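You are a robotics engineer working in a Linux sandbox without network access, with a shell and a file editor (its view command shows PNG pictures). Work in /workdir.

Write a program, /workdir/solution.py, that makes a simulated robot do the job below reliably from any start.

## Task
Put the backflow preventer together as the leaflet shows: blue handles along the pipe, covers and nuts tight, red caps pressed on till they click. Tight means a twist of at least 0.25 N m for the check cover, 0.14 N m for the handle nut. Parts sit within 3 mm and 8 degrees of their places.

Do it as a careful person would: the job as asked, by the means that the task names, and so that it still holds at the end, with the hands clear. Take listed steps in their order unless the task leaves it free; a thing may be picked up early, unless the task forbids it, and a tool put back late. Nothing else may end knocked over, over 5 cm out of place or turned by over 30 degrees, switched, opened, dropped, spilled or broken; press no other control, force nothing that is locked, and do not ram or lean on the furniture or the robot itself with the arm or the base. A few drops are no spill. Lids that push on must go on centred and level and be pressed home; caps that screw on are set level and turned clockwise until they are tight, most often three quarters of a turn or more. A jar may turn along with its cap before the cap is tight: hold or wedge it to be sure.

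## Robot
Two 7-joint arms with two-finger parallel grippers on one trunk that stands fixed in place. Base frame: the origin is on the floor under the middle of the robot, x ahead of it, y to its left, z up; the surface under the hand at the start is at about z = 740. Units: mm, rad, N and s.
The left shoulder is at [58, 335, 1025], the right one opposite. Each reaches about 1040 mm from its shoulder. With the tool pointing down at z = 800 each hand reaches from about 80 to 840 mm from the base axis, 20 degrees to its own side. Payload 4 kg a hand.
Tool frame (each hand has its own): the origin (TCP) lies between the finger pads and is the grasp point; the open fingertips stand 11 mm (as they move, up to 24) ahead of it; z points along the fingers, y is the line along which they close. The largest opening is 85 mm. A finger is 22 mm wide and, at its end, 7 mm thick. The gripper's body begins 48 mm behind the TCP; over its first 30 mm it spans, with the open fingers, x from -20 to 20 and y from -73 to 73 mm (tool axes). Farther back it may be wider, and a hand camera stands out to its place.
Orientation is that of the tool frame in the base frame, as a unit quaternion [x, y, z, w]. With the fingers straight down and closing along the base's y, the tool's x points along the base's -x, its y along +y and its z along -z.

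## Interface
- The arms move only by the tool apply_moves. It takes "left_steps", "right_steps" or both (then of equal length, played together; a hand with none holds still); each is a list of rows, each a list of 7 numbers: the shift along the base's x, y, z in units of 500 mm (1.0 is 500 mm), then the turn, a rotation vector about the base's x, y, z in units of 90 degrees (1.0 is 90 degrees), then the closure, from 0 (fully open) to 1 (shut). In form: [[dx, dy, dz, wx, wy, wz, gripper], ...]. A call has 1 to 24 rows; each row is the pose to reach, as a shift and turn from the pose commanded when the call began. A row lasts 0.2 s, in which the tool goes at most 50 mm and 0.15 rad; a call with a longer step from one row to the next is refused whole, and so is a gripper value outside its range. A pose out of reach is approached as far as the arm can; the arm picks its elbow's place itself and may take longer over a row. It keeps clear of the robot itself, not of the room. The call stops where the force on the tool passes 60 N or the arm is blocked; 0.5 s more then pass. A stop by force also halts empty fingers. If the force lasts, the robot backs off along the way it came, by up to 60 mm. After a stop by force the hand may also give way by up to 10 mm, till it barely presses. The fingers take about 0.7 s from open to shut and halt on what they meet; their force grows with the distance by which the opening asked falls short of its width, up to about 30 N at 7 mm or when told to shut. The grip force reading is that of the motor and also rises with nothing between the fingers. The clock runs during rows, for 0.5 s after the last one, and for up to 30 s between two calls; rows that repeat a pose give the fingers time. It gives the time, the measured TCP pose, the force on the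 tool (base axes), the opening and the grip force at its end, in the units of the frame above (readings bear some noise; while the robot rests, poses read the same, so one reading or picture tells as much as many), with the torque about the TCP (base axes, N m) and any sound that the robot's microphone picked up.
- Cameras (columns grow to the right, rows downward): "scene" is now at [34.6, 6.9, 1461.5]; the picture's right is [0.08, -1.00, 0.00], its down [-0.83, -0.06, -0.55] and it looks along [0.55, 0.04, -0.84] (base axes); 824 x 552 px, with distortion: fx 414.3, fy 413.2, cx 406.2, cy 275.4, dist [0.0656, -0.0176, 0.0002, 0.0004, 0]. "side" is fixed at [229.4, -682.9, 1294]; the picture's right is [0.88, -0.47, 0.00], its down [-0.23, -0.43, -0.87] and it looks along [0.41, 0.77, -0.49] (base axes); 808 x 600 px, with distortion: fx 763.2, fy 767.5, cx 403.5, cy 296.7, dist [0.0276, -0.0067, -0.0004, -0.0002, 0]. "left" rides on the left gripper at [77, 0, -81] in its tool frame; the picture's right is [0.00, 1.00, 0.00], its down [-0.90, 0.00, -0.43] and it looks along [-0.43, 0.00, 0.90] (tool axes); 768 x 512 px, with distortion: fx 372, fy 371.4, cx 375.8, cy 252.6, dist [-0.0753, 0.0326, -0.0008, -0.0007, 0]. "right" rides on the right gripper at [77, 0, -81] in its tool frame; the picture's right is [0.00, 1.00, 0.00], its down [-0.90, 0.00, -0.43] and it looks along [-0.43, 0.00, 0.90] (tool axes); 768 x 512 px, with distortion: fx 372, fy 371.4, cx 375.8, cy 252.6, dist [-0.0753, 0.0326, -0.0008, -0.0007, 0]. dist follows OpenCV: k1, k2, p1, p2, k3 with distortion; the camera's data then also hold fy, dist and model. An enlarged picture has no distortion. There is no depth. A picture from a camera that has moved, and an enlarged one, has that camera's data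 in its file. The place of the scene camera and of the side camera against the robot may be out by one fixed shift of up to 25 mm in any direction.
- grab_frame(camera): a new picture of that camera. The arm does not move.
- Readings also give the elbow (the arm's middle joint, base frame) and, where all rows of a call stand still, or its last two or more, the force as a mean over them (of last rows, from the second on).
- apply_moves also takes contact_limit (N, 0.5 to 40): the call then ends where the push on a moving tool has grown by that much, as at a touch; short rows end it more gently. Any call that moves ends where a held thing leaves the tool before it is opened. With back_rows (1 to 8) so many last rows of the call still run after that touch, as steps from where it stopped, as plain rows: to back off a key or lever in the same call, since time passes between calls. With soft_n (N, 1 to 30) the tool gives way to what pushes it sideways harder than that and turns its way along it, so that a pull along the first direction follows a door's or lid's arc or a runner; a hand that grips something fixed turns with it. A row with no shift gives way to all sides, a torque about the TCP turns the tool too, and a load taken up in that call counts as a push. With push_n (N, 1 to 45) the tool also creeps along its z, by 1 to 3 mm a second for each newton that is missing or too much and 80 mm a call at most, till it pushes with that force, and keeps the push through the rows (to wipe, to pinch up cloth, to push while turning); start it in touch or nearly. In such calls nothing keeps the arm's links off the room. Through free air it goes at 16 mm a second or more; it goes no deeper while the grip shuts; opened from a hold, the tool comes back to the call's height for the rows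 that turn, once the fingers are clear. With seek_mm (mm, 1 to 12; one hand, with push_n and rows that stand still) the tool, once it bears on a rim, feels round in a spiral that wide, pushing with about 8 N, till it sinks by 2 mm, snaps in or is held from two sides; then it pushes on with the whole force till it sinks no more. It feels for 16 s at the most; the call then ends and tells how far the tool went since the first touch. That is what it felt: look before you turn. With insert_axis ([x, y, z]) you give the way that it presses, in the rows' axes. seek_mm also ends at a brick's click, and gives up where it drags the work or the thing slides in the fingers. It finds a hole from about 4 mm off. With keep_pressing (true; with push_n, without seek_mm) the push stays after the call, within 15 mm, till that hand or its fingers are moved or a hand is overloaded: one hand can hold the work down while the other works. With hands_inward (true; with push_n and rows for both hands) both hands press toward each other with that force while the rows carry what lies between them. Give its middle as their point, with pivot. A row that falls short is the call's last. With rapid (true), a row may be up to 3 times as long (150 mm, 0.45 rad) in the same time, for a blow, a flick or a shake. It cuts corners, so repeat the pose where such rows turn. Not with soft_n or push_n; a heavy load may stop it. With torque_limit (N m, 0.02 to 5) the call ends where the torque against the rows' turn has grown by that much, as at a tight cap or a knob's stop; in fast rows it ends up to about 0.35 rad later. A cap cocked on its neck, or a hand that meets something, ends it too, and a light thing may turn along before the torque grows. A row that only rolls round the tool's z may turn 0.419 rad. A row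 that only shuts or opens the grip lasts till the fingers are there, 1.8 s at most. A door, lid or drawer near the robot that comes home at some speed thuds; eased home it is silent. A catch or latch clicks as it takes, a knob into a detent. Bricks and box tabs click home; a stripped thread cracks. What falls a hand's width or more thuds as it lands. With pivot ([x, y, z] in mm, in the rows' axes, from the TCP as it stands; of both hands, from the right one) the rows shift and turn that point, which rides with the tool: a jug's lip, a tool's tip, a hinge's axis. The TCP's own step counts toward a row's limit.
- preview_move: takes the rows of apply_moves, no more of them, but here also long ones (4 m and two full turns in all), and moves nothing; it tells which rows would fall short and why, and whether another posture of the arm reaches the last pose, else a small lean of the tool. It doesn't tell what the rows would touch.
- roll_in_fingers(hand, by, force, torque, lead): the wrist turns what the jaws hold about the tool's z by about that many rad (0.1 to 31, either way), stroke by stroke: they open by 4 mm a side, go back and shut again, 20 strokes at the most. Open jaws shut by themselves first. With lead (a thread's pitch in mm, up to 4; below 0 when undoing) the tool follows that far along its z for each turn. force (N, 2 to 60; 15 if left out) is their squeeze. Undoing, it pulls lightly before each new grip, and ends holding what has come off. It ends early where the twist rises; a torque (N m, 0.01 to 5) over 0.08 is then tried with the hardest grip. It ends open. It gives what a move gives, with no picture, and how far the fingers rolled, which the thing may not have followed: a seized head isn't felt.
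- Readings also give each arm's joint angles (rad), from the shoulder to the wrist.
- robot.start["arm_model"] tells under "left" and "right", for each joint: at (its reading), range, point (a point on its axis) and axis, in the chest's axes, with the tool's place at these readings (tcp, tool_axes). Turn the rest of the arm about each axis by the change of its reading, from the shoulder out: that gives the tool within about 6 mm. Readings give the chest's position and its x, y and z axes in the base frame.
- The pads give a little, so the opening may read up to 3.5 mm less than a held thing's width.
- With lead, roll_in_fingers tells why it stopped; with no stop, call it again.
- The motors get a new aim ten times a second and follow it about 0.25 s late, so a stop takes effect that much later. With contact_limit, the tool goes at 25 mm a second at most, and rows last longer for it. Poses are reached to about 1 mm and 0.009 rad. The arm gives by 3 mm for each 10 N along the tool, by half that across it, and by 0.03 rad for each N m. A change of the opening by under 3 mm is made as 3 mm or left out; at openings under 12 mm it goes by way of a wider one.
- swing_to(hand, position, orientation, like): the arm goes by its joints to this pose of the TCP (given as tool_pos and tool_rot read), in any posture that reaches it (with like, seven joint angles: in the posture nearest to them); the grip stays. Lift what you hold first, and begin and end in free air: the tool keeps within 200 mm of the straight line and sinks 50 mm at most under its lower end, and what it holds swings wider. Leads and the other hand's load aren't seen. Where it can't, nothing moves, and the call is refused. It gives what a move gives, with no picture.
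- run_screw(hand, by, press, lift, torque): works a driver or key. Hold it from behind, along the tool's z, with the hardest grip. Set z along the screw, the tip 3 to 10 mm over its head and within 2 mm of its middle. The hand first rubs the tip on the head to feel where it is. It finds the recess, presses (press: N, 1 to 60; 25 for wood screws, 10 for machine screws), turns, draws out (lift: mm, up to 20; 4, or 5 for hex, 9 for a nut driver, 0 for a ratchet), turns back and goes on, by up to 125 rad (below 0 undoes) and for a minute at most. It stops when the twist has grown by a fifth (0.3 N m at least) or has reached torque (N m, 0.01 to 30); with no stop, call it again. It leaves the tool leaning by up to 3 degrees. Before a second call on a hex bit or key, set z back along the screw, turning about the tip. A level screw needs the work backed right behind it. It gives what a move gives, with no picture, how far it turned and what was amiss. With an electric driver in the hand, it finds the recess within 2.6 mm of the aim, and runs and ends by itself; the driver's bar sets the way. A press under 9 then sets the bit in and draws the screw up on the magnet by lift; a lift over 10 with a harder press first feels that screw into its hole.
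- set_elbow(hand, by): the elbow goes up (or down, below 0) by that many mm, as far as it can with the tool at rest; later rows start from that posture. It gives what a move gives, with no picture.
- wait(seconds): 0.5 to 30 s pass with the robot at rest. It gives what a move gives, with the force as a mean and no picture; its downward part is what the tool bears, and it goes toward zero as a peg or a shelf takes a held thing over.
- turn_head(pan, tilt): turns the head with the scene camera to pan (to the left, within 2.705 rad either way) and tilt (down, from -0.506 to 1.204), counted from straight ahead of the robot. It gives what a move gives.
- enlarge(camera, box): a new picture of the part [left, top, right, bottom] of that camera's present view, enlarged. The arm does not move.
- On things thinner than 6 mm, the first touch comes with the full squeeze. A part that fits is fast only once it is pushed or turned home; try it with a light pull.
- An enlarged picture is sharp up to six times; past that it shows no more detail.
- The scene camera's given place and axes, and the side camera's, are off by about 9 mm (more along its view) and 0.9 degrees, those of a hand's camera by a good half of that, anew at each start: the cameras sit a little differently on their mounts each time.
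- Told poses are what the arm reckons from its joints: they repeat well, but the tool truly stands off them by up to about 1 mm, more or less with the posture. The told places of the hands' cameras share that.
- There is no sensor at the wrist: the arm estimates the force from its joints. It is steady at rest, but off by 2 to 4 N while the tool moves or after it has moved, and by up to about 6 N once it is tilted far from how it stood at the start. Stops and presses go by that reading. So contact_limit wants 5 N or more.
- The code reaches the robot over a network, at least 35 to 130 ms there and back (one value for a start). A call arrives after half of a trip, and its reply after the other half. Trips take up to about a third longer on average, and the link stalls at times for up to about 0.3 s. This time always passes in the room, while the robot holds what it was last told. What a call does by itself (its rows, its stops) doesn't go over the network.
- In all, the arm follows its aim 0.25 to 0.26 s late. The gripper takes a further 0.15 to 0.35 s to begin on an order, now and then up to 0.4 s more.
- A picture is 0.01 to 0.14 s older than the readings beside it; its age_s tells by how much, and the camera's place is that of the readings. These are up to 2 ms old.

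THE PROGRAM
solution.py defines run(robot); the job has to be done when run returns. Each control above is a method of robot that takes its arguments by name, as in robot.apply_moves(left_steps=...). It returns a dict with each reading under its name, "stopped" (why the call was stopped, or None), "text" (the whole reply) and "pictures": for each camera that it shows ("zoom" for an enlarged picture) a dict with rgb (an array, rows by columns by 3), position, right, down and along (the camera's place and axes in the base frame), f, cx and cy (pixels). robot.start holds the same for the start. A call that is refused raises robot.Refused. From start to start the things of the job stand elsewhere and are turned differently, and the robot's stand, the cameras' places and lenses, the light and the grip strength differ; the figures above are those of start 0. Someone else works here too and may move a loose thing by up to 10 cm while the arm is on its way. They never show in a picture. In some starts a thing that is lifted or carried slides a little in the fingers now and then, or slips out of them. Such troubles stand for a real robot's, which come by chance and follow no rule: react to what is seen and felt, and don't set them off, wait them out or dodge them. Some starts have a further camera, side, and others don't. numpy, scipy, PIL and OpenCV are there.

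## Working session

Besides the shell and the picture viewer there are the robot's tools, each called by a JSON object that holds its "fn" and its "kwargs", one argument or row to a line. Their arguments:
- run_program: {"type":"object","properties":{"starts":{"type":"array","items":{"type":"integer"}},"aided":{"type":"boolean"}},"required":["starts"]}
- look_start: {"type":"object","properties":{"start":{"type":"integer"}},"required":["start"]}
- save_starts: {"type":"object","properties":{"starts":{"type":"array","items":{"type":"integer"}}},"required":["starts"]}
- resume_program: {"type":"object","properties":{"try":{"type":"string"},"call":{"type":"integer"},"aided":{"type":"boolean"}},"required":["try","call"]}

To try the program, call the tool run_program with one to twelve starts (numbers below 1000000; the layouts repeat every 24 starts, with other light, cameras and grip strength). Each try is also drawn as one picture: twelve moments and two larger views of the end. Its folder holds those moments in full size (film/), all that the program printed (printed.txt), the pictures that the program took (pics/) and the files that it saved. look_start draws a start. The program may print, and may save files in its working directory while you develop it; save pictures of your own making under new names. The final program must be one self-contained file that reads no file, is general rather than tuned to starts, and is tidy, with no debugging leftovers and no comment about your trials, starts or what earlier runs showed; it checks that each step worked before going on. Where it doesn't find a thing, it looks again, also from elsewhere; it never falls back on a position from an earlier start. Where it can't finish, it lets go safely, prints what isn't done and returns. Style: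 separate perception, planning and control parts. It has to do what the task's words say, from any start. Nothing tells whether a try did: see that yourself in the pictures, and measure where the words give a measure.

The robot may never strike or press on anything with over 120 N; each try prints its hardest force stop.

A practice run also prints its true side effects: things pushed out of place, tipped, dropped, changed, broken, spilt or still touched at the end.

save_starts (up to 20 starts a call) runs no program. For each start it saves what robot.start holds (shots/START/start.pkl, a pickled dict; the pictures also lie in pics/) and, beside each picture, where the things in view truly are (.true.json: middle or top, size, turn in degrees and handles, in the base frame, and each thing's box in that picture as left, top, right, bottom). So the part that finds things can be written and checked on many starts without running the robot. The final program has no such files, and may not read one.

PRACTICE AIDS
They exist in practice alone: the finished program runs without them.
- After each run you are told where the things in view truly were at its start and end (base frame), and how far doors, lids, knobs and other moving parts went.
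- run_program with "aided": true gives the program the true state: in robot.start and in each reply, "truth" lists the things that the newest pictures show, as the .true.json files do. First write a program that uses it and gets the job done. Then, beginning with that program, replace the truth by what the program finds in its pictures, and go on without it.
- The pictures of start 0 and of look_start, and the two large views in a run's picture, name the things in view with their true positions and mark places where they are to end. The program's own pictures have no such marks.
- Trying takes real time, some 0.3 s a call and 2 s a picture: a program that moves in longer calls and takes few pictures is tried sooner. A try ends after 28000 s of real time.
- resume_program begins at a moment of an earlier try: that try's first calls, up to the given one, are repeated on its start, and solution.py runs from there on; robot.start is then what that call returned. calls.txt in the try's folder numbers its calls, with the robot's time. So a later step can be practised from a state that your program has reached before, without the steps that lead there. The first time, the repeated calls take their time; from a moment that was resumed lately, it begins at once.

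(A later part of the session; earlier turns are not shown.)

```bash
cd /workdir && ls && cat final.py && cat mk.sh && python3 final.py
```

```text
__pycache__
ba0.py
blocks.py
brief.sh
camtool.py
dev.py
dev_unwind.py
devresume.py
devrun.py
dv.py
e1.py
e10.py
e11.py
e2.py
e3.py
e4.py
e5.py
e6.py
e7.py
e8.py
e9.py
ed.py
final.py
final_solution.py
fit2.py
fitbody.py
fitparts.py
helix.py
helix2.py
helix3.py
mk.sh
mont.py
ortho.py
parts_data.py
pics
rs.py
runs
shots
show.py
solution.py
src
src_024b
src_026b
src_027
src_034
src_037
src_038
src_040
start0
starts.py
t_boards.py
t_cap.py
t_ch.py
t_cling.py
t_feet.py
t_gask.py
t_ground.py
t_gs.py
t_gs2.py
t_inv.py
t_joint.py
t_lean.py
t_ledge.py
t_nut.py
t_peg.py
t_pinch.py
t_place.py
t_plan.py
t_seen.py
t_share.py
t_slide.py
t_spr.py
t_stray.py
t_tip.py
t_top.py
t_wire.py
t_wire2.py
t_wood.py
t_x.py
tints.py
tmp
tr1.py
truth.py
tune.py
xl2.py
xl3.py
xlib.py
import glob,re,ast
t=''.join(open(f).read() for f in sorted(glob.glob('/workdir/src/[1-9]*.py')))
t=''.join(l for l in t.splitlines(True) if '#DEV' not in l)
open('/workdir/final_solution.py','w').write(t)
for k,l in enumerate(t.split('\n')):
    if len(l)>120: print('long',k+1,l.strip()[:110])
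tree=ast.parse(t)
names={n.name for n in ast.walk(tree) if isinstance(n,(ast.FunctionDef,ast.ClassDef))}|{x.id for n in tree.body if isinstance(n,ast.Assign) for g in n.targets for x in ast.walk(g) if isinstance(x,ast.Name)}
for n in sorted(names):
    if len(re.findall(r'\b%s\b'%n,t))<2 and not n.startswith('__'): print('unused',n)
for w in ('say(','note(','TAG','SKIP','GO_ON','keep(','trace(','report(','time.','open('):
    if w in t: print('leftover',w)
print(len(t.split('\n')),'lines')
#!/bin/bash
cat src/[0-9]*.py "$@" > solution.py; python3 -m py_compile solution.py
long 1788 fallen = [pair for pair in strays(lost, views, scene.assembly()) if not scene.is_fitted(pair[1])] if lost else
2325 lines
```

```bash
cd /workdir && wc -l src/*.py && cat src/00_dev.py src/10_geometry.py src/20_parts.py
```

```text
    28 src/00_dev.py
   200 src/10_geometry.py
   163 src/20_parts.py
   235 src/30_vision.py
   323 src/32_find.py
   143 src/34_measure.py
   104 src/40_arm.py
   361 src/42_plan.py
   185 src/60_hand.py
   181 src/62_look.py
   278 src/64_handle.py
   192 src/66_job.py
  2393 total
import time, pickle, json, sys
LOG=[]; TAG=['']
def say(*a): print(*a,file=open('say.txt','a'))
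def note(**k): LOG[-1].setdefault('fits',[]).append(k)
import numpy as np
np.set_printoptions(precision=2, suppress=True, linewidth=200)
def trace(link,control,arguments,reply):
    link.n=getattr(link,'n',0)+1
    r=link.readings
    if control in ('grab_frame','enlarge'): return
    hs=[h for h in ('left','right') if h+'_steps' in arguments or arguments.get('hand')==h]
    extra=[l[:330].replace('the force on the tool changed by as much as was asked; the commanded pose now lies on the row\'s line, as far along as the tool got','TOUCH') for l in reply['text'].split('\n') if not l.startswith(('left_','right_','chest','head pan','time')) and 'joints allow' not in l]
    opt=' '.join('%s=%s'%(k[:7],len(v) if k.endswith('steps') else (np.round(v,2).tolist() if not isinstance(v,(str,bool)) else v)) for k,v in arguments.items())
    say('  .%d'%link.n,r['time'],control[:5].replace('apply',''),opt,*['%s F%s T%s o%s/%s e%d q%s'%(r[h+'_tool_pos'],r[h+'_wrist_force'],r[h+'_torque'][2],r[h+'_opening'],r[h+'_finger_force'],r[h+'_elbow'][2],[round(r[h+'_joint angles'][k],1) for k in (2,4,5,6)]) for h in hs or (['left','right'] if control=='wait' else [])],*extra)
def keep(hand,pic,box):
    pic={k:v for k,v in pic.items() if k!='truth'}; pic['rgb']=cv2.imencode('.jpg',np.asarray(pic['rgb'])[...,::-1],[1,97,cv2.IMWRITE_JPEG_SAMPLING_FACTOR,cv2.IMWRITE_JPEG_SAMPLING_FACTOR_444])[1]
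    h=hand.side
    LOG.append(dict(n=hand.link.n,tag=TAG[0],cam=h,box=box,pic=pic,mount=hand.mount,tint=hand.tint,state={k:v for k,v in hand.link.readings.items() if k.startswith(h)}))
def save():
    for k in range(0,len(LOG),60): pickle.dump(LOG[k:k+60],open('log%02d.pkl'%(k//60),'wb'))
def load_log(f):
    import glob
    return [l for p in sorted(glob.glob(f'/workdir/runs/{f}/log*.pkl')) for l in pickle.load(open(p,'rb'))]
SKIP=(); GO_ON=True; T0=time.time()
def report(part,body,place):
    l=inverse(body)@part.pose
    say('  at place',part.kind.name,l[:3,3]-[*place,part.kind.home],'tilt %.1f yaw %.0f match %.2f'%(np.degrees(angle_between(l[:3,2],UP)),np.degrees(heading(l[:3,0])),part.match),'HOME' if sits_home(part,body,place) else 'no')
    note(what='place',kind=part.kind.name,pose=part.pose)
import contextlib
import itertools
import re
from dataclasses import dataclass
from functools import cached_property, lru_cache

import cv2
import numpy as np
from scipy import ndimage
from scipy.spatial.transform import Rotation

# ======================================================================================
# Geometry. Lengths are in mm, angles in rad; a pose is a 4 x 4 matrix.
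# ======================================================================================

X, Y, UP = np.eye(3)


def unit(v):
    return v / np.maximum(np.linalg.norm(v, axis=-1, keepdims=True), 1e-12)


def length(v):
    return float(np.linalg.norm(v))


def turn(rotvec):
    return cv2.Rodrigues(np.asarray(rotvec, float))[0]


def rotvec_of(rot):
    return Rotation.from_matrix(rot).as_rotvec()


def angle_between(a, b):
    return float(np.arctan2(length(np.cross(a, b)), np.dot(a, b)))


def swing(a, b):
    """The shortest rotation that takes direction a to direction b."""
    axis = np.cross(a, b)
    if length(axis) < 1e-9:
        axis = np.cross(a, X if abs(a[0]) < 0.9 else Y)
    return turn(unit(axis) * angle_between(a, b))


def wrap(angle, period=2 * np.pi):
    return (angle + period / 2) % period - period / 2


def heading(v):
    return float(np.arctan2(v[1], v[0]))


def level(angle):
    """The horizontal direction with this heading."""
    return np.array([np.cos(angle), np.sin(angle), 0.0])


def pose(position=(0, 0, 0), rot=np.eye(3)):
    matrix = np.eye(4)
    matrix[:3, :3], matrix[:3, 3] = rot, position
    return matrix


def inverse(p):
    return pose(-p[:3, :3].T @ p[:3, 3], p[:3, :3].T)


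def apply(p, points):
    return np.asarray(points, float) @ p[:3, :3].T + p[:3, 3]


def shifted(p, by):
    return pose(p[:3, 3] + by, p[:3, :3])


def nudged(p, step):
    """The pose shifted by step[:3] and turned about its own origin by step[3:], in outer axes."""
    return pose(p[:3, 3] + step[:3], turn(step[3:]) @ p[:3, :3])


def apart(a, b):
    """A distance between two poses, in which a turn by 0.1 rad counts as 14 mm."""
    return length((a - b) * (100, 100, 100, 1))


def rise(value, start, end):
    """Goes from 0 at start to 1 at end, in either direction."""
    return np.clip((value - start) / (end - start), 0, 1)


def sphere(step):
    """Directions about this angle apart, in rings from straight up to straight down."""
    return np.array([np.sin(tilt) * level(around) + np.cos(tilt) * UP
                     for tilt in np.linspace(0, np.pi, round(np.pi / step) + 1)
                     for around in np.linspace(0, 2 * np.pi, max(round(2 * np.pi * np.sin(tilt) / step), 1), False)])


class Shape:
    """A solid made of convex four-sided faces, which can tell the edges that a camera sees of it."""

    def __init__(self, vertices, faces):
        self.vertices, self.faces = np.asarray(vertices, float), np.asarray(faces)
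        corner = self.vertices[self.faces]
        self.areas = np.cross(corner[:, 2] - corner[:, 0], corner[:, 3] - corner[:, 1]) / 2
        self.normals = unit(self.areas)
        ends = np.sort(np.stack([self.faces, np.roll(self.faces, -1, 1)], -1).reshape(-1, 2), 1)
        order = np.lexsort(ends.T)
        paired = np.flatnonzero((ends[order[1:]] == ends[order[:-1]]).all(1))
        self.edges = ends[order[paired]]
        self.sides = np.stack([order[paired], order[paired + 1]], 1) // 4
        self.crease = (self.normals[self.sides[:, 0]] * self.normals[self.sides[:, 1]]).sum(1) < 0.88

    def __add__(self, other):
        return Shape(np.vstack([self.vertices, other.vertices]),
                     np.vstack([self.faces, other.faces + len(self.vertices)]))

    def at(self, position=(0, 0, 0), rot=np.eye(3)):
        return Shape(self.vertices @ rot.T + position, self.faces)

    def facing(self, eye):
        return ((eye - self.vertices[self.faces[:, 0]]) * self.normals).sum(1) > 0

    def hides(self, eye, points):
        """Which of the points lie behind the shape, seen from the eye."""
        front = self.facing(eye)
        corner = self.vertices[self.faces[front]] - eye
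        normals, rays = self.normals[front], (points - eye).T.astype(np.float32)
        hidden = normals.astype(np.float32) @ rays < (normals * corner[:, 0]).sum(1)[:, None] - 0.05
        for k in range(4):
            hidden &= np.cross(corner[:, k], corner[:, (k + 1) % 4]).astype(np.float32) @ rays <= 0
        return hidden.any(0)

    def outline(self, eye, spacing):
        """Points along the creases and contours in sight, spaced by an angle of view.

        Gives each point's edge and its share of the way along that edge."""
        front = self.facing(eye)[self.sides]
        shown = np.flatnonzero((front[:, 0] != front[:, 1]) | (self.crease & front.any(1)))
        ends = unit(self.vertices[self.edges[shown]] - eye)
        span = np.linalg.norm(ends[:, 1] - ends[:, 0], axis=1)
        total = np.cumsum(span)
        along = np.arange(spacing / 2, total[-1], spacing)
        index = np.searchsorted(total, along)
        edge, share = shown[index], 1 - (total[index] - along) / span[index]
        seen = ~self.hides(eye, self.on_edges(edge, share)[0])
        return edge[seen], share[seen]

    def on_edges(self, edge, share):
        a, b = self.vertices[self.edges[edge, 0]], self.vertices[self.edges[edge, 1]]
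        return a + (b - a) * share[:, None], unit(b - a)

    def surface(self, eye, count):
        """So many points spread over the surface in sight."""
        corner, chance = self.vertices[self.faces], np.random.default_rng(0)
        seen = np.maximum((self.areas * unit(eye - corner[:, 0])).sum(1), 0)
        points = (corner[chance.choice(len(seen), 3 * count, p=seen / seen.sum())]
                  * chance.dirichlet(np.ones(4), 3 * count)[..., None]).sum(1)
        return np.resize(points[~self.hides(eye, points)], (count, 3))


def skin(rings):
    """The solid bounded by a closed series of rings of points. A ring of like points is a pole."""
    rings = np.asarray(rings, float)
    ring = np.arange(rings.size // 3).reshape(rings.shape[:2])
    pole = np.ptp(rings, axis=1).max(1) < 1e-9
    ring[pole] = ring[pole, :1]
    upper = np.roll(ring, -1, 0)
    faces = np.stack([ring, np.roll(ring, -1, 1), np.roll(upper, -1, 1), upper], -1)
    return Shape(rings.reshape(-1, 3), faces[~(pole & np.roll(pole, -1))].reshape(-1, 4))


def circle(radius, height, sides, phase=0.0):
    return [radius * level(phase + 2 * np.pi * k / sides) + height * UP for k in range(sides)]


def lathe(profile, sides=24, phase=0.0):
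    """The solid swept by a closed (radius, height) profile that runs outward at the bottom."""
    return skin([circle(radius, height, sides, phase) for radius, height in profile])


def rod(radius, bottom, top, sides=24, phase=0.0, chamfer=0.0):
    crown = [(radius, top - chamfer), (radius - chamfer, top)] if chamfer else [(radius, top)]
    return lathe([(0, bottom), (radius, bottom), *crown, (0, top)], sides, phase)


def hexagon(flats, bottom, top, phase=0.0):
    return rod(flats / np.sqrt(3), bottom, top, 6, phase)


def block(low, high):
    return Shape(list(itertools.product(*zip(low, high))),
                 [(0, 1, 3, 2), (4, 6, 7, 5), (0, 4, 5, 1), (2, 3, 7, 6), (0, 2, 6, 4), (1, 5, 7, 3)])


def slab(corners, half):
    """The solid between x = -half and x = half over four (y, z) corners, given counterclockwise."""
    a, b, c, d = corners
    return Shape([(x, *corner) for x in (-half, half) for corner in (a, d, b, c)], block(-UP, UP).faces)


# ======================================================================================
# The things of the job. A part's frame has its origin under its middle and z along its axis.
# The body's frame has its origin under the plate, x along the pipe and the cocks toward -y.
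# ======================================================================================

TABLE, BOARD, CLOTH, TALL = 740.0, 749.0, 800.0, 960.0
CHAMBERS, STEMS = [(-42, 0), (42, 0)], [(-128, 0), (128, 0)]
COCKS = [(-86, -40), (0, -40), (86, -40)]


def pipework_shape():
    shape = rod(16, -110, 110).at((0, 0, 42), turn(Y * np.pi / 2))
    for x, y in CHAMBERS:
        shape += lathe([(0, 21), (16, 21.5), (19.5, 24), (22, 28), (23, 33), (23, 83.1), (19.55, 83.1),
                        (18.35, 81.9), (18.35, 61.1), (0, 61.1)], 40).at((x, y, 0))
    for x, y in STEMS:
        shape += (rod(9.9, 45, 67.8) + rod(5.55, 67, 77.5, 4, np.pi / 4) + rod(4, 77, 89, 16, chamfer=1)).at((x, y, 0))
        valve = hexagon(33, 100.3, 112.7, np.pi / 6) + hexagon(33, 143.3, 155.7, np.pi / 6) + rod(18.55, 82, 94)
        valve += lathe([(0, 112), (16.2, 112), (18, 118), (19, 124), (19, 132), (18, 138), (16.2, 144), (0, 144)])
        shape += valve.at((0, 0, 42), turn(Y * np.sign(x) * np.pi / 2))
    for x, y in COCKS:
        shape += (hexagon(14.8, 35.3, 56, np.pi / 6) + rod(4.8, 55, 66, 16, chamfer=1)).at((x, y, 0))
        shape += rod(5.9, 5, 38, 12).at((x, 0, 42.1), turn(X * np.pi / 2))
    return shape


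def handle_shape():
    def ring(quarter, z):
        half = quarter + [(-x, y) for x, y in quarter[::-1]]
        return [(side * x, side * y, z) for side in (1, -1) for x, y in half]
    rim = [(28.6, 3.7), (28.1, 5.6), (26.6, 7.0), (24.6, 7.6), (9.8, 8.8)]
    hole = [(4.35, 1), (4.35, 2), (4.35, 3), (4.35, 4.35), (2, 4.35)]
    return skin([ring(hole, 0), ring(rim, 0), ring(rim, 11), ring(hole, 11)])


def nut_shape():
    def ring(z):
        return [6.55 / np.cos(wrap(a, np.pi / 3)) * level(a) + z * UP for a in np.arange(24) * np.pi / 12]
    return skin([circle(4.3, 0, 24), ring(0), ring(6.4), circle(4.3, 6.4, 24)])


def wire_points(turns):
    """Points on the spring's wire, about the spring's middle, so many turns from the wire's middle."""
    heights = np.interp(turns, (-4, -3.08, 3.08, 4), (-16, -15.25, 15.25, 16))
    return np.stack([6.8 * np.cos(2 * np.pi * turns), 6.8 * np.sin(2 * np.pi * turns), heights], -1)


FITTINGS = pipework_shape() + block((-55, -56.9, 9), (55, -42.8, 10.2))
BODY = FITTINGS + block((-159.7, -59.4, 0), (159.7, 59.4, 10))


@dataclass(frozen=True)
class Hold:
    """A way to take a part between the pads, across its axis."""
    width: float
    heights: tuple                  # points of the axis to go for, the best first
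    lines: tuple = tuple(range(0, 360, 15))     # headings of the closing line, in degrees
    floor: float = -np.inf          # the pads must stay above this height
    squeeze: float = 8.0            # by how much less than the width the fingers are asked to open
    pitch: float = np.radians(75)   # the part can be fitted with the tool this far off its axis; never if negative


@dataclass(eq=False)
class Kind:
    """A kind of part. Heights are those of its underside in the body's frame."""
    name: str
    shape: Shape
    places: list
    entry: float                    # where it begins to engage
    rest: float                     # where it comes to by a light push
    home: float                     # where it sits at the end
    snag: float                     # stopped this far above its rest, it has not gone in
    slack: float                    # it may be let go this far above its rest
    holds: list
    spin: float = 0.0               # the turn about its axis after which it looks the same; 0 if round
    two_way: bool = False           # the same either way up
    tight: float = 0.0              # the twist in N m that it must be screwed down with
    lead: float = 0.0               # its thread's pitch

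    @cached_property
    def middle(self):
        return self.shape.vertices[:, 2].max() / 2 * UP

    @cached_property
    def radius(self):
        return np.linalg.norm(self.shape.vertices - self.middle, axis=1).max()

    @cached_property
    def safe_tilt(self):
        """A tilt from which the part, let go on the table, falls back onto its underside."""
        underside = self.shape.vertices[self.shape.vertices[:, 2] < 0.01]
        return 0.6 * np.arctan2(underside[:, :2].max(0).min(), self.middle[2])


FLATS, CORNERS = tuple(range(0, 360, 60)), tuple(range(30, 360, 60))
CAP = Kind("cap", lathe([(0, 11), (5.1, 11), (5.1, 1), (6.1, 0), (8.4, 0), (8.4, 14.8), (7.1, 16), (0, 16)]),
           COCKS, entry=66, rest=56.9, home=55.6, snag=4, slack=3, holds=[Hold(16.8, (11, 8, 14))])
SEAT = Kind("seat", lathe([(8.9, 0), (16.6, 0), (18, 1.4), (18, 30.9), (15.9, 30.9), (14.9, 29.9), (14.9, 4.9),
                           (9.9, 4.9), (8.9, 3.9)], 36),
            CHAMBERS, entry=83.1, rest=61.1, home=61.1, snag=5, slack=9, holds=[Hold(36, (27, 16), pitch=0.7)])
POPPET = Kind("poppet", lathe([(0, 0), (7, 0), (8.4, 1.5), (8.4, 5.3), (13.4, 5.3), (14.4, 6.3), (14.4, 10.1),
                               (4.5, 12), (4.5, 45.4), (3.3, 46.6), (0, 46.6)], 32),
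              CHAMBERS, entry=92, rest=61.5, home=61.5, snag=7, slack=7,
              holds=[Hold(9, (39, 31), floor=15, pitch=1.6), Hold(28.8, (8,), pitch=-1)])
SPRING = Kind("spring", lathe([(6, 0), (7.7, 0), (7.7, 33), (6, 33)]), CHAMBERS, entry=108, rest=72.5, home=72.5,
              snag=6, slack=12, two_way=True, holds=[Hold(15.5, (28, 22), squeeze=3.5)])
GASKET = Kind("gasket", lathe([(18.3, 0), (22.6, 0), (22.6, 3.9), (18.3, 3.9)], 36), CHAMBERS, entry=108, rest=90,
              home=83.1, snag=30, slack=20, two_way=True, holds=[Hold(45.2, (3.1,), squeeze=27, pitch=-1)])
COVER = Kind("cover", lathe([(0, 18), (23.4, 18), (23.4, 0), (27, 0), (27, 17), (20.2, 21.5), (13, 25), (0, 25)], 36)
             + hexagon(31.4, 21, 38.4, np.pi / 6),
             CHAMBERS, entry=104, rest=79.3, home=75, snag=3.3, slack=0, spin=np.pi / 3, tight=0.25, lead=1.5,
             holds=[Hold(31.4, (34,), FLATS, floor=26, pitch=0.09), Hold(54, (9,), pitch=-1)])
HANDLE = Kind("handle", handle_shape(), STEMS, entry=89, rest=67.8, home=67.8, snag=5, slack=2, spin=np.pi,
              two_way=True, holds=[Hold(17.6, (7,), (90, 270), pitch=0.6), Hold(57.2, (5.5,), (0, 180), pitch=-1)])
NUT = Kind("nut", nut_shape(), STEMS, entry=89, rest=86.3, home=78.8, snag=2.2, slack=0, spin=np.pi / 3, two_way=True,
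           tight=0.14, lead=1.25, holds=[Hold(13.1, (3.2,), FLATS, floor=1, pitch=0.09),
                                         Hold(13.1, (3.2,), FLATS, pitch=-1), Hold(15, (3.2,), CORNERS, pitch=-1)])
WALL_PINCH = Hold(8.8, (), squeeze=6.8)
FLAT_RING = 6.3                     # with less opening than this, a pinched ring has swung flat between the pads
LEAFLET = [CAP, SEAT, POPPET, SPRING, GASKET, COVER, HANDLE, NUT]


@dataclass(eq=False)
class Part:
    kind: Kind
    pose: np.ndarray
    match: float = 1.0

    @property
    def middle(self):
        return apply(self.pose, self.kind.middle)

    @property
    def tilt(self):
        return angle_between(self.pose[:3, 2], UP)

    @property
    def foot(self):
        return apply(self.pose, self.kind.shape.vertices)[:, 2].min()

    @property
    def solid(self):
        return self.kind.shape, self.pose

    def flipped(self):
        """The same solid, for a part that is the same either way up."""
        return Part(self.kind, self.pose @ pose(2 * self.kind.middle, turn(np.pi * X)), self.match)


def fingertip(opening):
    """How far the fingertips stand ahead of the TCP."""
    return float(np.interp(opening, (0, 17, 29, 42, 59, 72, 85), (24.1, 24.3, 23.7, 22.1, 19.1, 15.5, 11.0)))


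def fingers_shape(opening):
    """Both fingers with their links in the tool's frame, a little larger than they are."""
    gap, tip = opening / 2, fingertip(opening)
    finger = block((-11.5, gap - 0.4, tip - 38), (11.5, gap + 8, tip + 0.5))
    finger += slab([(gap + 1, tip - 48), (gap + 17, tip - 48), (gap + 14, tip - 1), (gap + 1, tip - 1)], 9)
    finger += slab([(max(gap - 9, 0), -64), (78, -64), (gap + 38, tip - 48), (gap + 1, tip - 41)], 17)
    return finger + finger.at(rot=turn(np.pi * UP))
```

```bash
cd /workdir && cat src/66_job.py && cat src/62_look.py
```

```text
# ======================================================================================
# Control: the job
# ======================================================================================

class Job(Fitter):
    """Goes through the leaflet's steps in order, and checks each part before it takes the next."""

    def __init__(self, robot):
        super().__init__(robot)
        self.stale = True           # whether the scene has to be surveyed anew
        self.doubts = set()         # the kinds and places of parts that may or may not be there
        self.verified = set()       # the places that have been looked over since the last part was brought
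        self.baffled = []           # the arms that found no way to take a part, each with where that part was

    def get_ready(self, kind):
        """Finds the body, draws it within reach, calibrates the cameras on it, and finds the parts."""
        scene = self.scene
        if self.calibrated:
            self.take_stock(lost=kind)
        else:
            self.survey()
        chambers_open = len(scene.free_places(POPPET)) == len(CHAMBERS)
        shift = plan_slide(self.reaches, scene) if chambers_open else np.zeros(3)
        say("slide", shift)  #DEV
        if shift.any():
            hand = min(self.hands, key=lambda hand: slide_grip(hand.reach, scene.body, shift)[0])
            self.calibrate(hand, 3)
            self.slide_body(hand, shift)
        if shift.any() or not scene.loose:
            for hand in sorted(self.hands, key=lambda hand: hand.aim[2, 3]):
                self.calibrate(hand, 5)
            self.take_stock()
        self.stale = False

    def secure(self, hand, kind, place, fast=False):
        """Looks at a place, and presses or turns the part there till it is home. Tells whether one is seen."""
        scene, fast = self.scene, fast or not (kind is CAP or kind.tight)
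        scene.loose = [part for part in scene.loose if not (part.kind is kind and blocks(part, scene.body, place))]
        scene.fitted[kind, place] = pose((*place, kind.home))
        try:
            for attempt in range(6):
                part = self.check_place(hand, kind, place)
                home = (fast or attempt == 5) and sits_home(part, scene.body, place)
                if home or attempt == 5 or not convincing(part) or not is_started(part, scene.body, place):
                    break
                if kind is GASKET:
                    self.work_gasket(hand, place, part)
                elif kind is CAP:
                    fast = self.click_cap(hand, place)
                elif fast:
                    self.unscrew(hand, part, place)
                    fast = False
                else:
                    self.regrip(hand, part, place)
                    fast = self.screw_down(hand, part, place)
        finally:
            del scene.fitted[kind, place]
        if home and not fast:
            print(f"A {kind.name} sits at its place, but may not be tight.")
        if home:
            scene.fitted[kind, place] = inverse(scene.body) @ part.pose if kind.tight else pose((*place, kind.home))
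        elif convincing(part):
            print(f"A {kind.name} does not sit right and has to be taken again.")
            scene.loose.insert(0, part)
        self.doubts.discard((kind, place))
        return convincing(part)

    def nearest_hand(self, place):
        above = pose(apply(self.scene.body, (*place, 150)), DOWN)
        return max(self.hands, key=lambda hand: hand.reach.spare(above))

    def verify(self, place):
        """Makes sure that what has been fitted at a place is still there, before more goes on top of it."""
        scene = self.scene
        if place in self.verified or any(blocks(part, scene.body, place) for part in scene.loose):
            return
        amiss = self.check_stack(self.nearest_hand(place), place)
        self.verified.add(place)
        for kind in amiss:
            del scene.fitted[kind, place]
            self.doubts.add((kind, place))
        if amiss:
            raise Setback(f"the {amiss[0].name} is no longer seen at its place")

    def advance(self, kind):
        """Takes one part of this kind to its place, or to a spot from which that can be done."""
        scene = self.scene
        if not scene.parts(kind):
            raise Missing(f"no {kind.name} was found")
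        seen, arm, place = assign(self.reaches, scene, kind, self.baffled)
        hand = self.hands[arm]
        if blocks(seen, scene.body, place):
            self.doubts.add((kind, place))
        TAG[0] = kind.name; say("=====", kind.name, hand.side, place, seen.middle.round(), self.link.readings["time"], "real %.0f" % (time.time() - T0))  #DEV
        hand.asked = 40.0
        part, views = self.inspect(hand, kind, seen.middle, scene.assembly())
        scene.loose.remove(seen)
        in_vain = failures(part, self.tried) + 2 * sum(length(point - part.middle) < 15 for _, point in self.baffled)
        if not convincing(part) or scene.is_fitted(part) or in_vain > 3 + 3 * dismissals(part, scene.dismissed):
            scene.dismissed.append(seen)
            raise Missing(f"the {kind.name} is not where it was seen")
        scene.loose.append(part)
        grip, setting = plan_transfer(self.reaches, arm, scene, part, place, self.tried)
        if grip is None:
            self.baffled.append((hand.reach, part.middle))
            raise Setback(f"there is no way to take the {kind.name}")
        say("plan", grip.family[1:], "w", grip.hold.width, "cost %.1f lean %.0f" % (grip.cost, np.degrees(angle_between(grip.pose[:3, 2], -UP))), "->", setting.place or setting.target[:3, 3], "cost %.1f drop %.1f lean %.0f" % (setting.cost, setting.drop, np.degrees(angle_between((setting.target @ grip.tool)[:3, 2], -UP))))  #DEV
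        self.pick(hand, part, grip, views)
        if not setting.place:
            return self.lay_down(hand, setting)
        self.doubts.add((kind, place))
        self.verified.clear()
        self.link.sounds.clear()
        self.insert(hand, setting)
        if kind.tight:
            hand.push(6)
            tight = self.screw_down(hand, Part(kind, scene.body @ pose((*place, kind.rest))), place)
        else:
            load = hand.load
            self.release(hand)
            if kind is GASKET:
                self.shed_ring(hand, load, place)
            hand.grip(60)
        if not self.secure(hand, kind, place, kind.tight and tight):
            self.doubts.add((kind, place))
            raise Missing(f"the {kind.name} is not seen at its place")

    def recover(self):
        """Leaves both hands empty and clear of everything."""
        for hand in self.hands:
            try:
                if hand.load and hand.pinching:
                    hand.move(hand.reach.pulled_in(shifted(hand.aim, 30 * UP * (hand.aim[2, 3] < TALL - 60))), step=8)
                    self.lay_down(hand)
                elif hand.aim[2, 3] < TALL - 60:
                    self.stale |= bool(hand.load)
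                    hand.load = None
                    hand.grip(hand.opening + 8)
                    hand.move(hand.reach.pulled_in(hand.aim @ pose(-30 * UP)), step=8)
            except Setback as setback:
                print(f"While clearing the {hand.side} hand: {setback}")
                self.stale = True
                with contextlib.suppress(Setback):
                    self.unwind(hand)
            if not hand.pinching:
                hand.load = None

    def work_on(self, kind):
        """Does the next thing that is due for the parts of this kind."""
        if any(hand.load for hand in self.hands):
            raise Setback("a hand still holds a part")
        if self.stale:
            self.get_ready(kind)
        places = self.scene.free_places(kind)
        for place in places:
            if (kind, place) in self.doubts:
                if not self.secure(self.nearest_hand(place), kind, place):
                    self.verify(place)
                return
        for place in places if kind is COVER else ():
            self.verify(place)
        self.advance(kind)

    def run(self):
        attempts = {kind: len(kind.places) + 16 for kind in LEAFLET}
        while kind := next((kind for kind in LEAFLET if self.scene.free_places(kind)), None):
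            if GO_ON: kind = next((k for k in LEAFLET if self.scene.free_places(k) and attempts[k] and k.name not in SKIP), kind)  #DEV
            if kind.name in SKIP: break  #DEV
            if not attempts[kind]:
                break
            attempts[kind] -= 1
            try:
                self.work_on(kind)
            except (Setback, ValueError, cv2.error) as setback:
                print(f"Setback at the {kind.name}s: {setback}")
                if not isinstance(setback, Setback): import traceback; say(traceback.format_exc())  #DEV
                say("SETBACK", kind.name, type(setback).__name__, setback)  #DEV
                self.stale |= isinstance(setback, Missing) or not isinstance(setback, Setback)
                self.recover()
        with contextlib.suppress(Setback):
            self.recover()
            for hand in self.hands:
                self.park(hand)
        counts = {kind.name: len(self.scene.free_places(kind)) for kind in LEAFLET}
        left = [f"{count} {name}(s)" for name, count in counts.items() if count]
        print("Not fitted: " + ", ".join(left) if left else "The backflow preventer is put together.")


def run(robot):
    Job(robot).run()


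# ======================================================================================
# Control: getting about and looking
# ======================================================================================

class Lookout:
    """Moves the hands over the table, one at a time, and keeps the scene up to date from their cameras."""

    def __init__(self, robot):
        self.link, self.scene, self.surveys = Link(robot), Scene(), 0
        self.hands = [Hand(self.link, side) for side in ("left", "right")]
        self.reaches = [hand.reach for hand in self.hands]

    @property
    def calibrated(self):
        return all(hand.mount is not CAMERA_MOUNT for hand in self.hands)

    def go(self, hand, goal):
        """Moves the hand over all that is in its way; if the arm gets tangled, once more from its first posture."""
        def follow_route():
            hand.move(*route(hand.reach, self.scene.terrain(), hand.points, hand.aim, goal, hand.twist))

        with contextlib.suppress(Unreachable):
            follow_route()
            if not hand.tangled:
                return
        with contextlib.suppress(Setback):
            self.unwind(hand)
        try:
            follow_route()
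        except Unreachable:
            hand.reach.missed.append(goal)
            raise

    def park(self, hand):
        rest = parking_pose(hand.side)
        if length(hand.aim[:3, 3] - rest[:3, 3]) > 20:
            self.go(hand, rest)

    def unwind(self, hand):
        """Brings an arm that has run into its limits back to its parking pose and its first posture."""
        rest = parking_pose(hand.side)
        hand.play(hand.line(shifted(hand.aim, max(TALL - hand.aim[2, 3], 0) * UP)))
        hand.use("swing_to", position=rest[:3, 3].tolist(), like=[*hand.posture[:6], 0.0],
                 orientation=Rotation.from_matrix(rest[:3, :3]).as_quat().tolist())

    def travel(self, hand, goal):
        self.park(self.hands[hand is self.hands[0]])
        self.go(hand, goal)

    def survey(self):
        """Looks over the whole table, finds the body and maps the ground. Gives the views."""
        TAG[0] = "survey"  #DEV
        scene, views = self.scene, []
        for hand in self.hands:
            if not hand.load:
                hand.asked = 0.0
            own = []
            for stop in survey_poses(hand.side, self.surveys):
                self.travel(hand, stop)
                own.append(hand.picture())
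            hand.tint = np.median([table_tint(view.rgb) for view in own], 0)
            for view in own:
                view.tint = hand.tint
            views += own
        self.surveys += 1
        shape = sum((kind.shape.at(where[:3, 3], where[:3, :3]) for (kind, _), where in scene.fitted.items()), BODY)
        fit = find_body(Survey(views), shape, None if self.calibrated else MOUNT_DOUBT)
        say("survey body", fit.pose[:3, 3], np.degrees(heading(fit.pose[:3, 0])), fit.match)  #DEV
        if fit.match < 0.4:
            raise Missing("the body was not found")
        scene.body = fit.pose
        scene.ground = map_ground(Survey(views, scene.assembly()), scene.body)
        return views

    def take_stock(self, lost=None):
        """Finds the parts that are still to be fitted. Those of the lost kind are sought on the plate too."""
        scene, views = self.scene, self.survey()
        wanted = {kind: len(scene.free_places(kind)) for kind in LEAFLET}
        fallen = [pair for pair in strays(lost, views, scene.assembly()) if not scene.is_fitted(pair[1])] if lost else []
        scene.loose = find_parts(Survey(views, scene.assembly()), scene.ground, wanted, scene.dismissed, fallen)
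        say("stock", *["%s%s t%.0f r%.2f;" % (p.kind.name, p.middle.round(), np.degrees(p.tilt), p.rating) for p in scene.loose])  #DEV
        note(ground=(scene.ground.heights.astype(np.int16), scene.ground.bare), body=scene.body, loose=[(p.kind.name, p.pose) for p in scene.loose])  #DEV

    def look_round(self, hand, target, count, span, used=(), wide=False):
        """Close-ups of a point from so many sides, each after a wide view if that is asked for."""
        views = []
        for stop in viewpoints(hand.reach, self.scene.terrain(), target, count, hand.twist, used):
            self.travel(hand, stop)
            if wide:
                views.append(hand.picture())
            views.append(hand.close_up(target, span))
        if not views:
            raise Setback("there is no place to look from")
        return views

    def calibrate(self, hand, count):
        """Learns how the hand's camera sits on its mount, by looking at the body from all round."""
        TAG[0] = "calibrate"  #DEV
        scene = self.scene
        views = self.look_round(hand, apply(scene.body, (0, 0, 60)), count, 130, wide=True)
        fit, mount = fit_mount(views, scene.body, scene.assembly()[1:])
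        say("calibrate", hand.side, fit.pose[:3, 3], np.degrees(rotvec_of(fit.pose[:3, :3])), "match %.2f" % fit.match, (inverse(CAMERA_MOUNT) @ mount)[:3, 3], np.degrees(rotvec_of((inverse(CAMERA_MOUNT) @ mount)[:3, :3])))  #DEV
        if fit.match < 0.35:
            raise Missing("the body is not where it was")
        scene.body, hand.mount = fit.pose, mount

    def inspect(self, hand, kind, near, hiders):
        """The part that close-ups show near a point, and those close-ups."""
        views = []
        for count in (2, 1):
            views += self.look_round(hand, near, count, 2 * kind.radius + 50, views)
            part = find_near(kind, views, near, hiders)
            say("inspect", kind.name, part.middle, "moved", part.middle - near, "foot %.1f tilt %.1f match %.2f out %.2f" % (part.foot, np.degrees(part.tilt), part.match, standing_out(part, views)))  #DEV
            note(what="inspect", kind=kind.name, pose=part.pose, views=len(views))  #DEV
            if part.match > 0.5 and part.tilt < 0.02:
                break
        return part, views

    def check_load(self, hand):
        """Measures how the part sits in the hand, and gives the picture."""
        if not hand.pinching:
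            raise Missing(f"the {hand.load.kind.name} is not in the hand")
        view = hand.close_up(apply(hand.pose, hand.load.middle), 90)
        if hand.hold.squeeze < 10:
            steady, slid = (fit_load(hand.taken, hand.hold, view, play) for play in (1, 4))
            say("load", hand.load.kind.name, *["shift %s turn %s match %.2f" % (f.pose[:3, 3] - hand.taken.pose[:3, 3], np.degrees(rotvec_of(f.pose[:3, :3] @ hand.taken.pose[:3, :3].T)).round(1), f.match) for f in (steady, slid)[:1 + (slid.match > steady.match + 0.03)]])  #DEV
            if slid.match > steady.match + 0.06 or length(steady.middle - hand.taken.middle) > 2.5:
                hand.taken = slid if slid.match > 0.3 else hand.taken
                steady = fit_load(hand.taken, hand.hold, view)
            note(what="load", kind=hand.load.kind.name, pose=hand.pose @ steady.pose)  #DEV
            trusted = steady.match > (RING_MATCH if hand.hold is WALL_PINCH else 0.25)
            hand.load = steady if trusted else Part(steady.kind, hand.load.pose, steady.match)
        return view

    def check_body(self, hand, views=()):
        """Measures where the body stands, from a new wide view and any others from the same place.
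        Where the camera has only a glimpse of it, a poor fit tells nothing."""
        scene, wide = self.scene, hand.picture()
        hiders = scene.assembly()[1:] + ([(hand.load.kind.shape, hand.pose @ hand.load.pose)] if hand.load else [])
        fit = refit_body(scene.body, [wide, *views], hiders)
        glimpse = wide.shows(apply(scene.body, BODY.vertices)).mean() < 0.15
        say("body", fit.pose[:3, 3] - scene.body[:3, 3], np.degrees(rotvec_of(fit.pose[:3, :3] @ scene.body[:3, :3].T)), "z %.2f seen %.2f match %.2f" % (fit.pose[2, 3], wide.shows(apply(scene.body, BODY.vertices)).mean(), fit.match))  #DEV
        note(what="body", kind="body", pose=fit.pose)  #DEV
        if glimpse and (fit.match < 0.5 or apart(fit.pose, scene.body) > 3):
            return
        if fit.match < 0.38:
            raise Missing("the body is not where it was")
        scene.body = pose(fit.pose[:3, 3], turn(heading(fit.pose[:3, 0]) * UP))

    def check_stack(self, hand, place):
        """Looks once more at the parts fitted at a place. Gives the kinds that no longer seem to sit there."""
        TAG[0] = "stack"  #DEV
        scene, amiss = self.scene, []
        kinds = [kind for kind in LEAFLET if (kind, place) in scene.fitted]
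        if kinds:
            views = self.look_round(hand, apply(scene.body, (*place, 88)), 2, 90)
            self.check_body(hand, views[-1:])
        for kind in kinds:
            part = fit_at_place(kind, scene.body @ pose((*place, kind.home)), views, scene.assembly((kind, place)))
            report(part, scene.body, place)  #DEV
            if not sits_home(part, scene.body, place):
                amiss.append(kind)
        return amiss

    def check_place(self, hand, kind, place):
        """The part as it is seen at its place: from where the hand is, and if in doubt from elsewhere too."""
        scene = self.scene
        hiders, where = scene.assembly(without=(kind, place)), scene.body @ pose((*place, kind.home))
        middle = apply(where, kind.middle)
        if length(hand.pose[:3, 3] - middle) < 110:
            part = fit_at_place(kind, where, [hand.close_up(middle, 2 * kind.radius + 40)], hiders)
            report(part, scene.body, place)  #DEV
            if sits_home(part, scene.body, place) and part.match > 0.45 and kind is not GASKET:
                return part
        found, views = self.inspect(hand, kind, middle + 3 * UP, hiders)
        part = fit_at_place(kind, where, views, hiders)
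        report(part, scene.body, place), report(found, scene.body, place)  #DEV
        at_place, elsewhere = (one.match * (0.1 + colour_share(one, views, hiders)) for one in (part, found))
        return found if elsewhere > 1.1 * at_place else part
```

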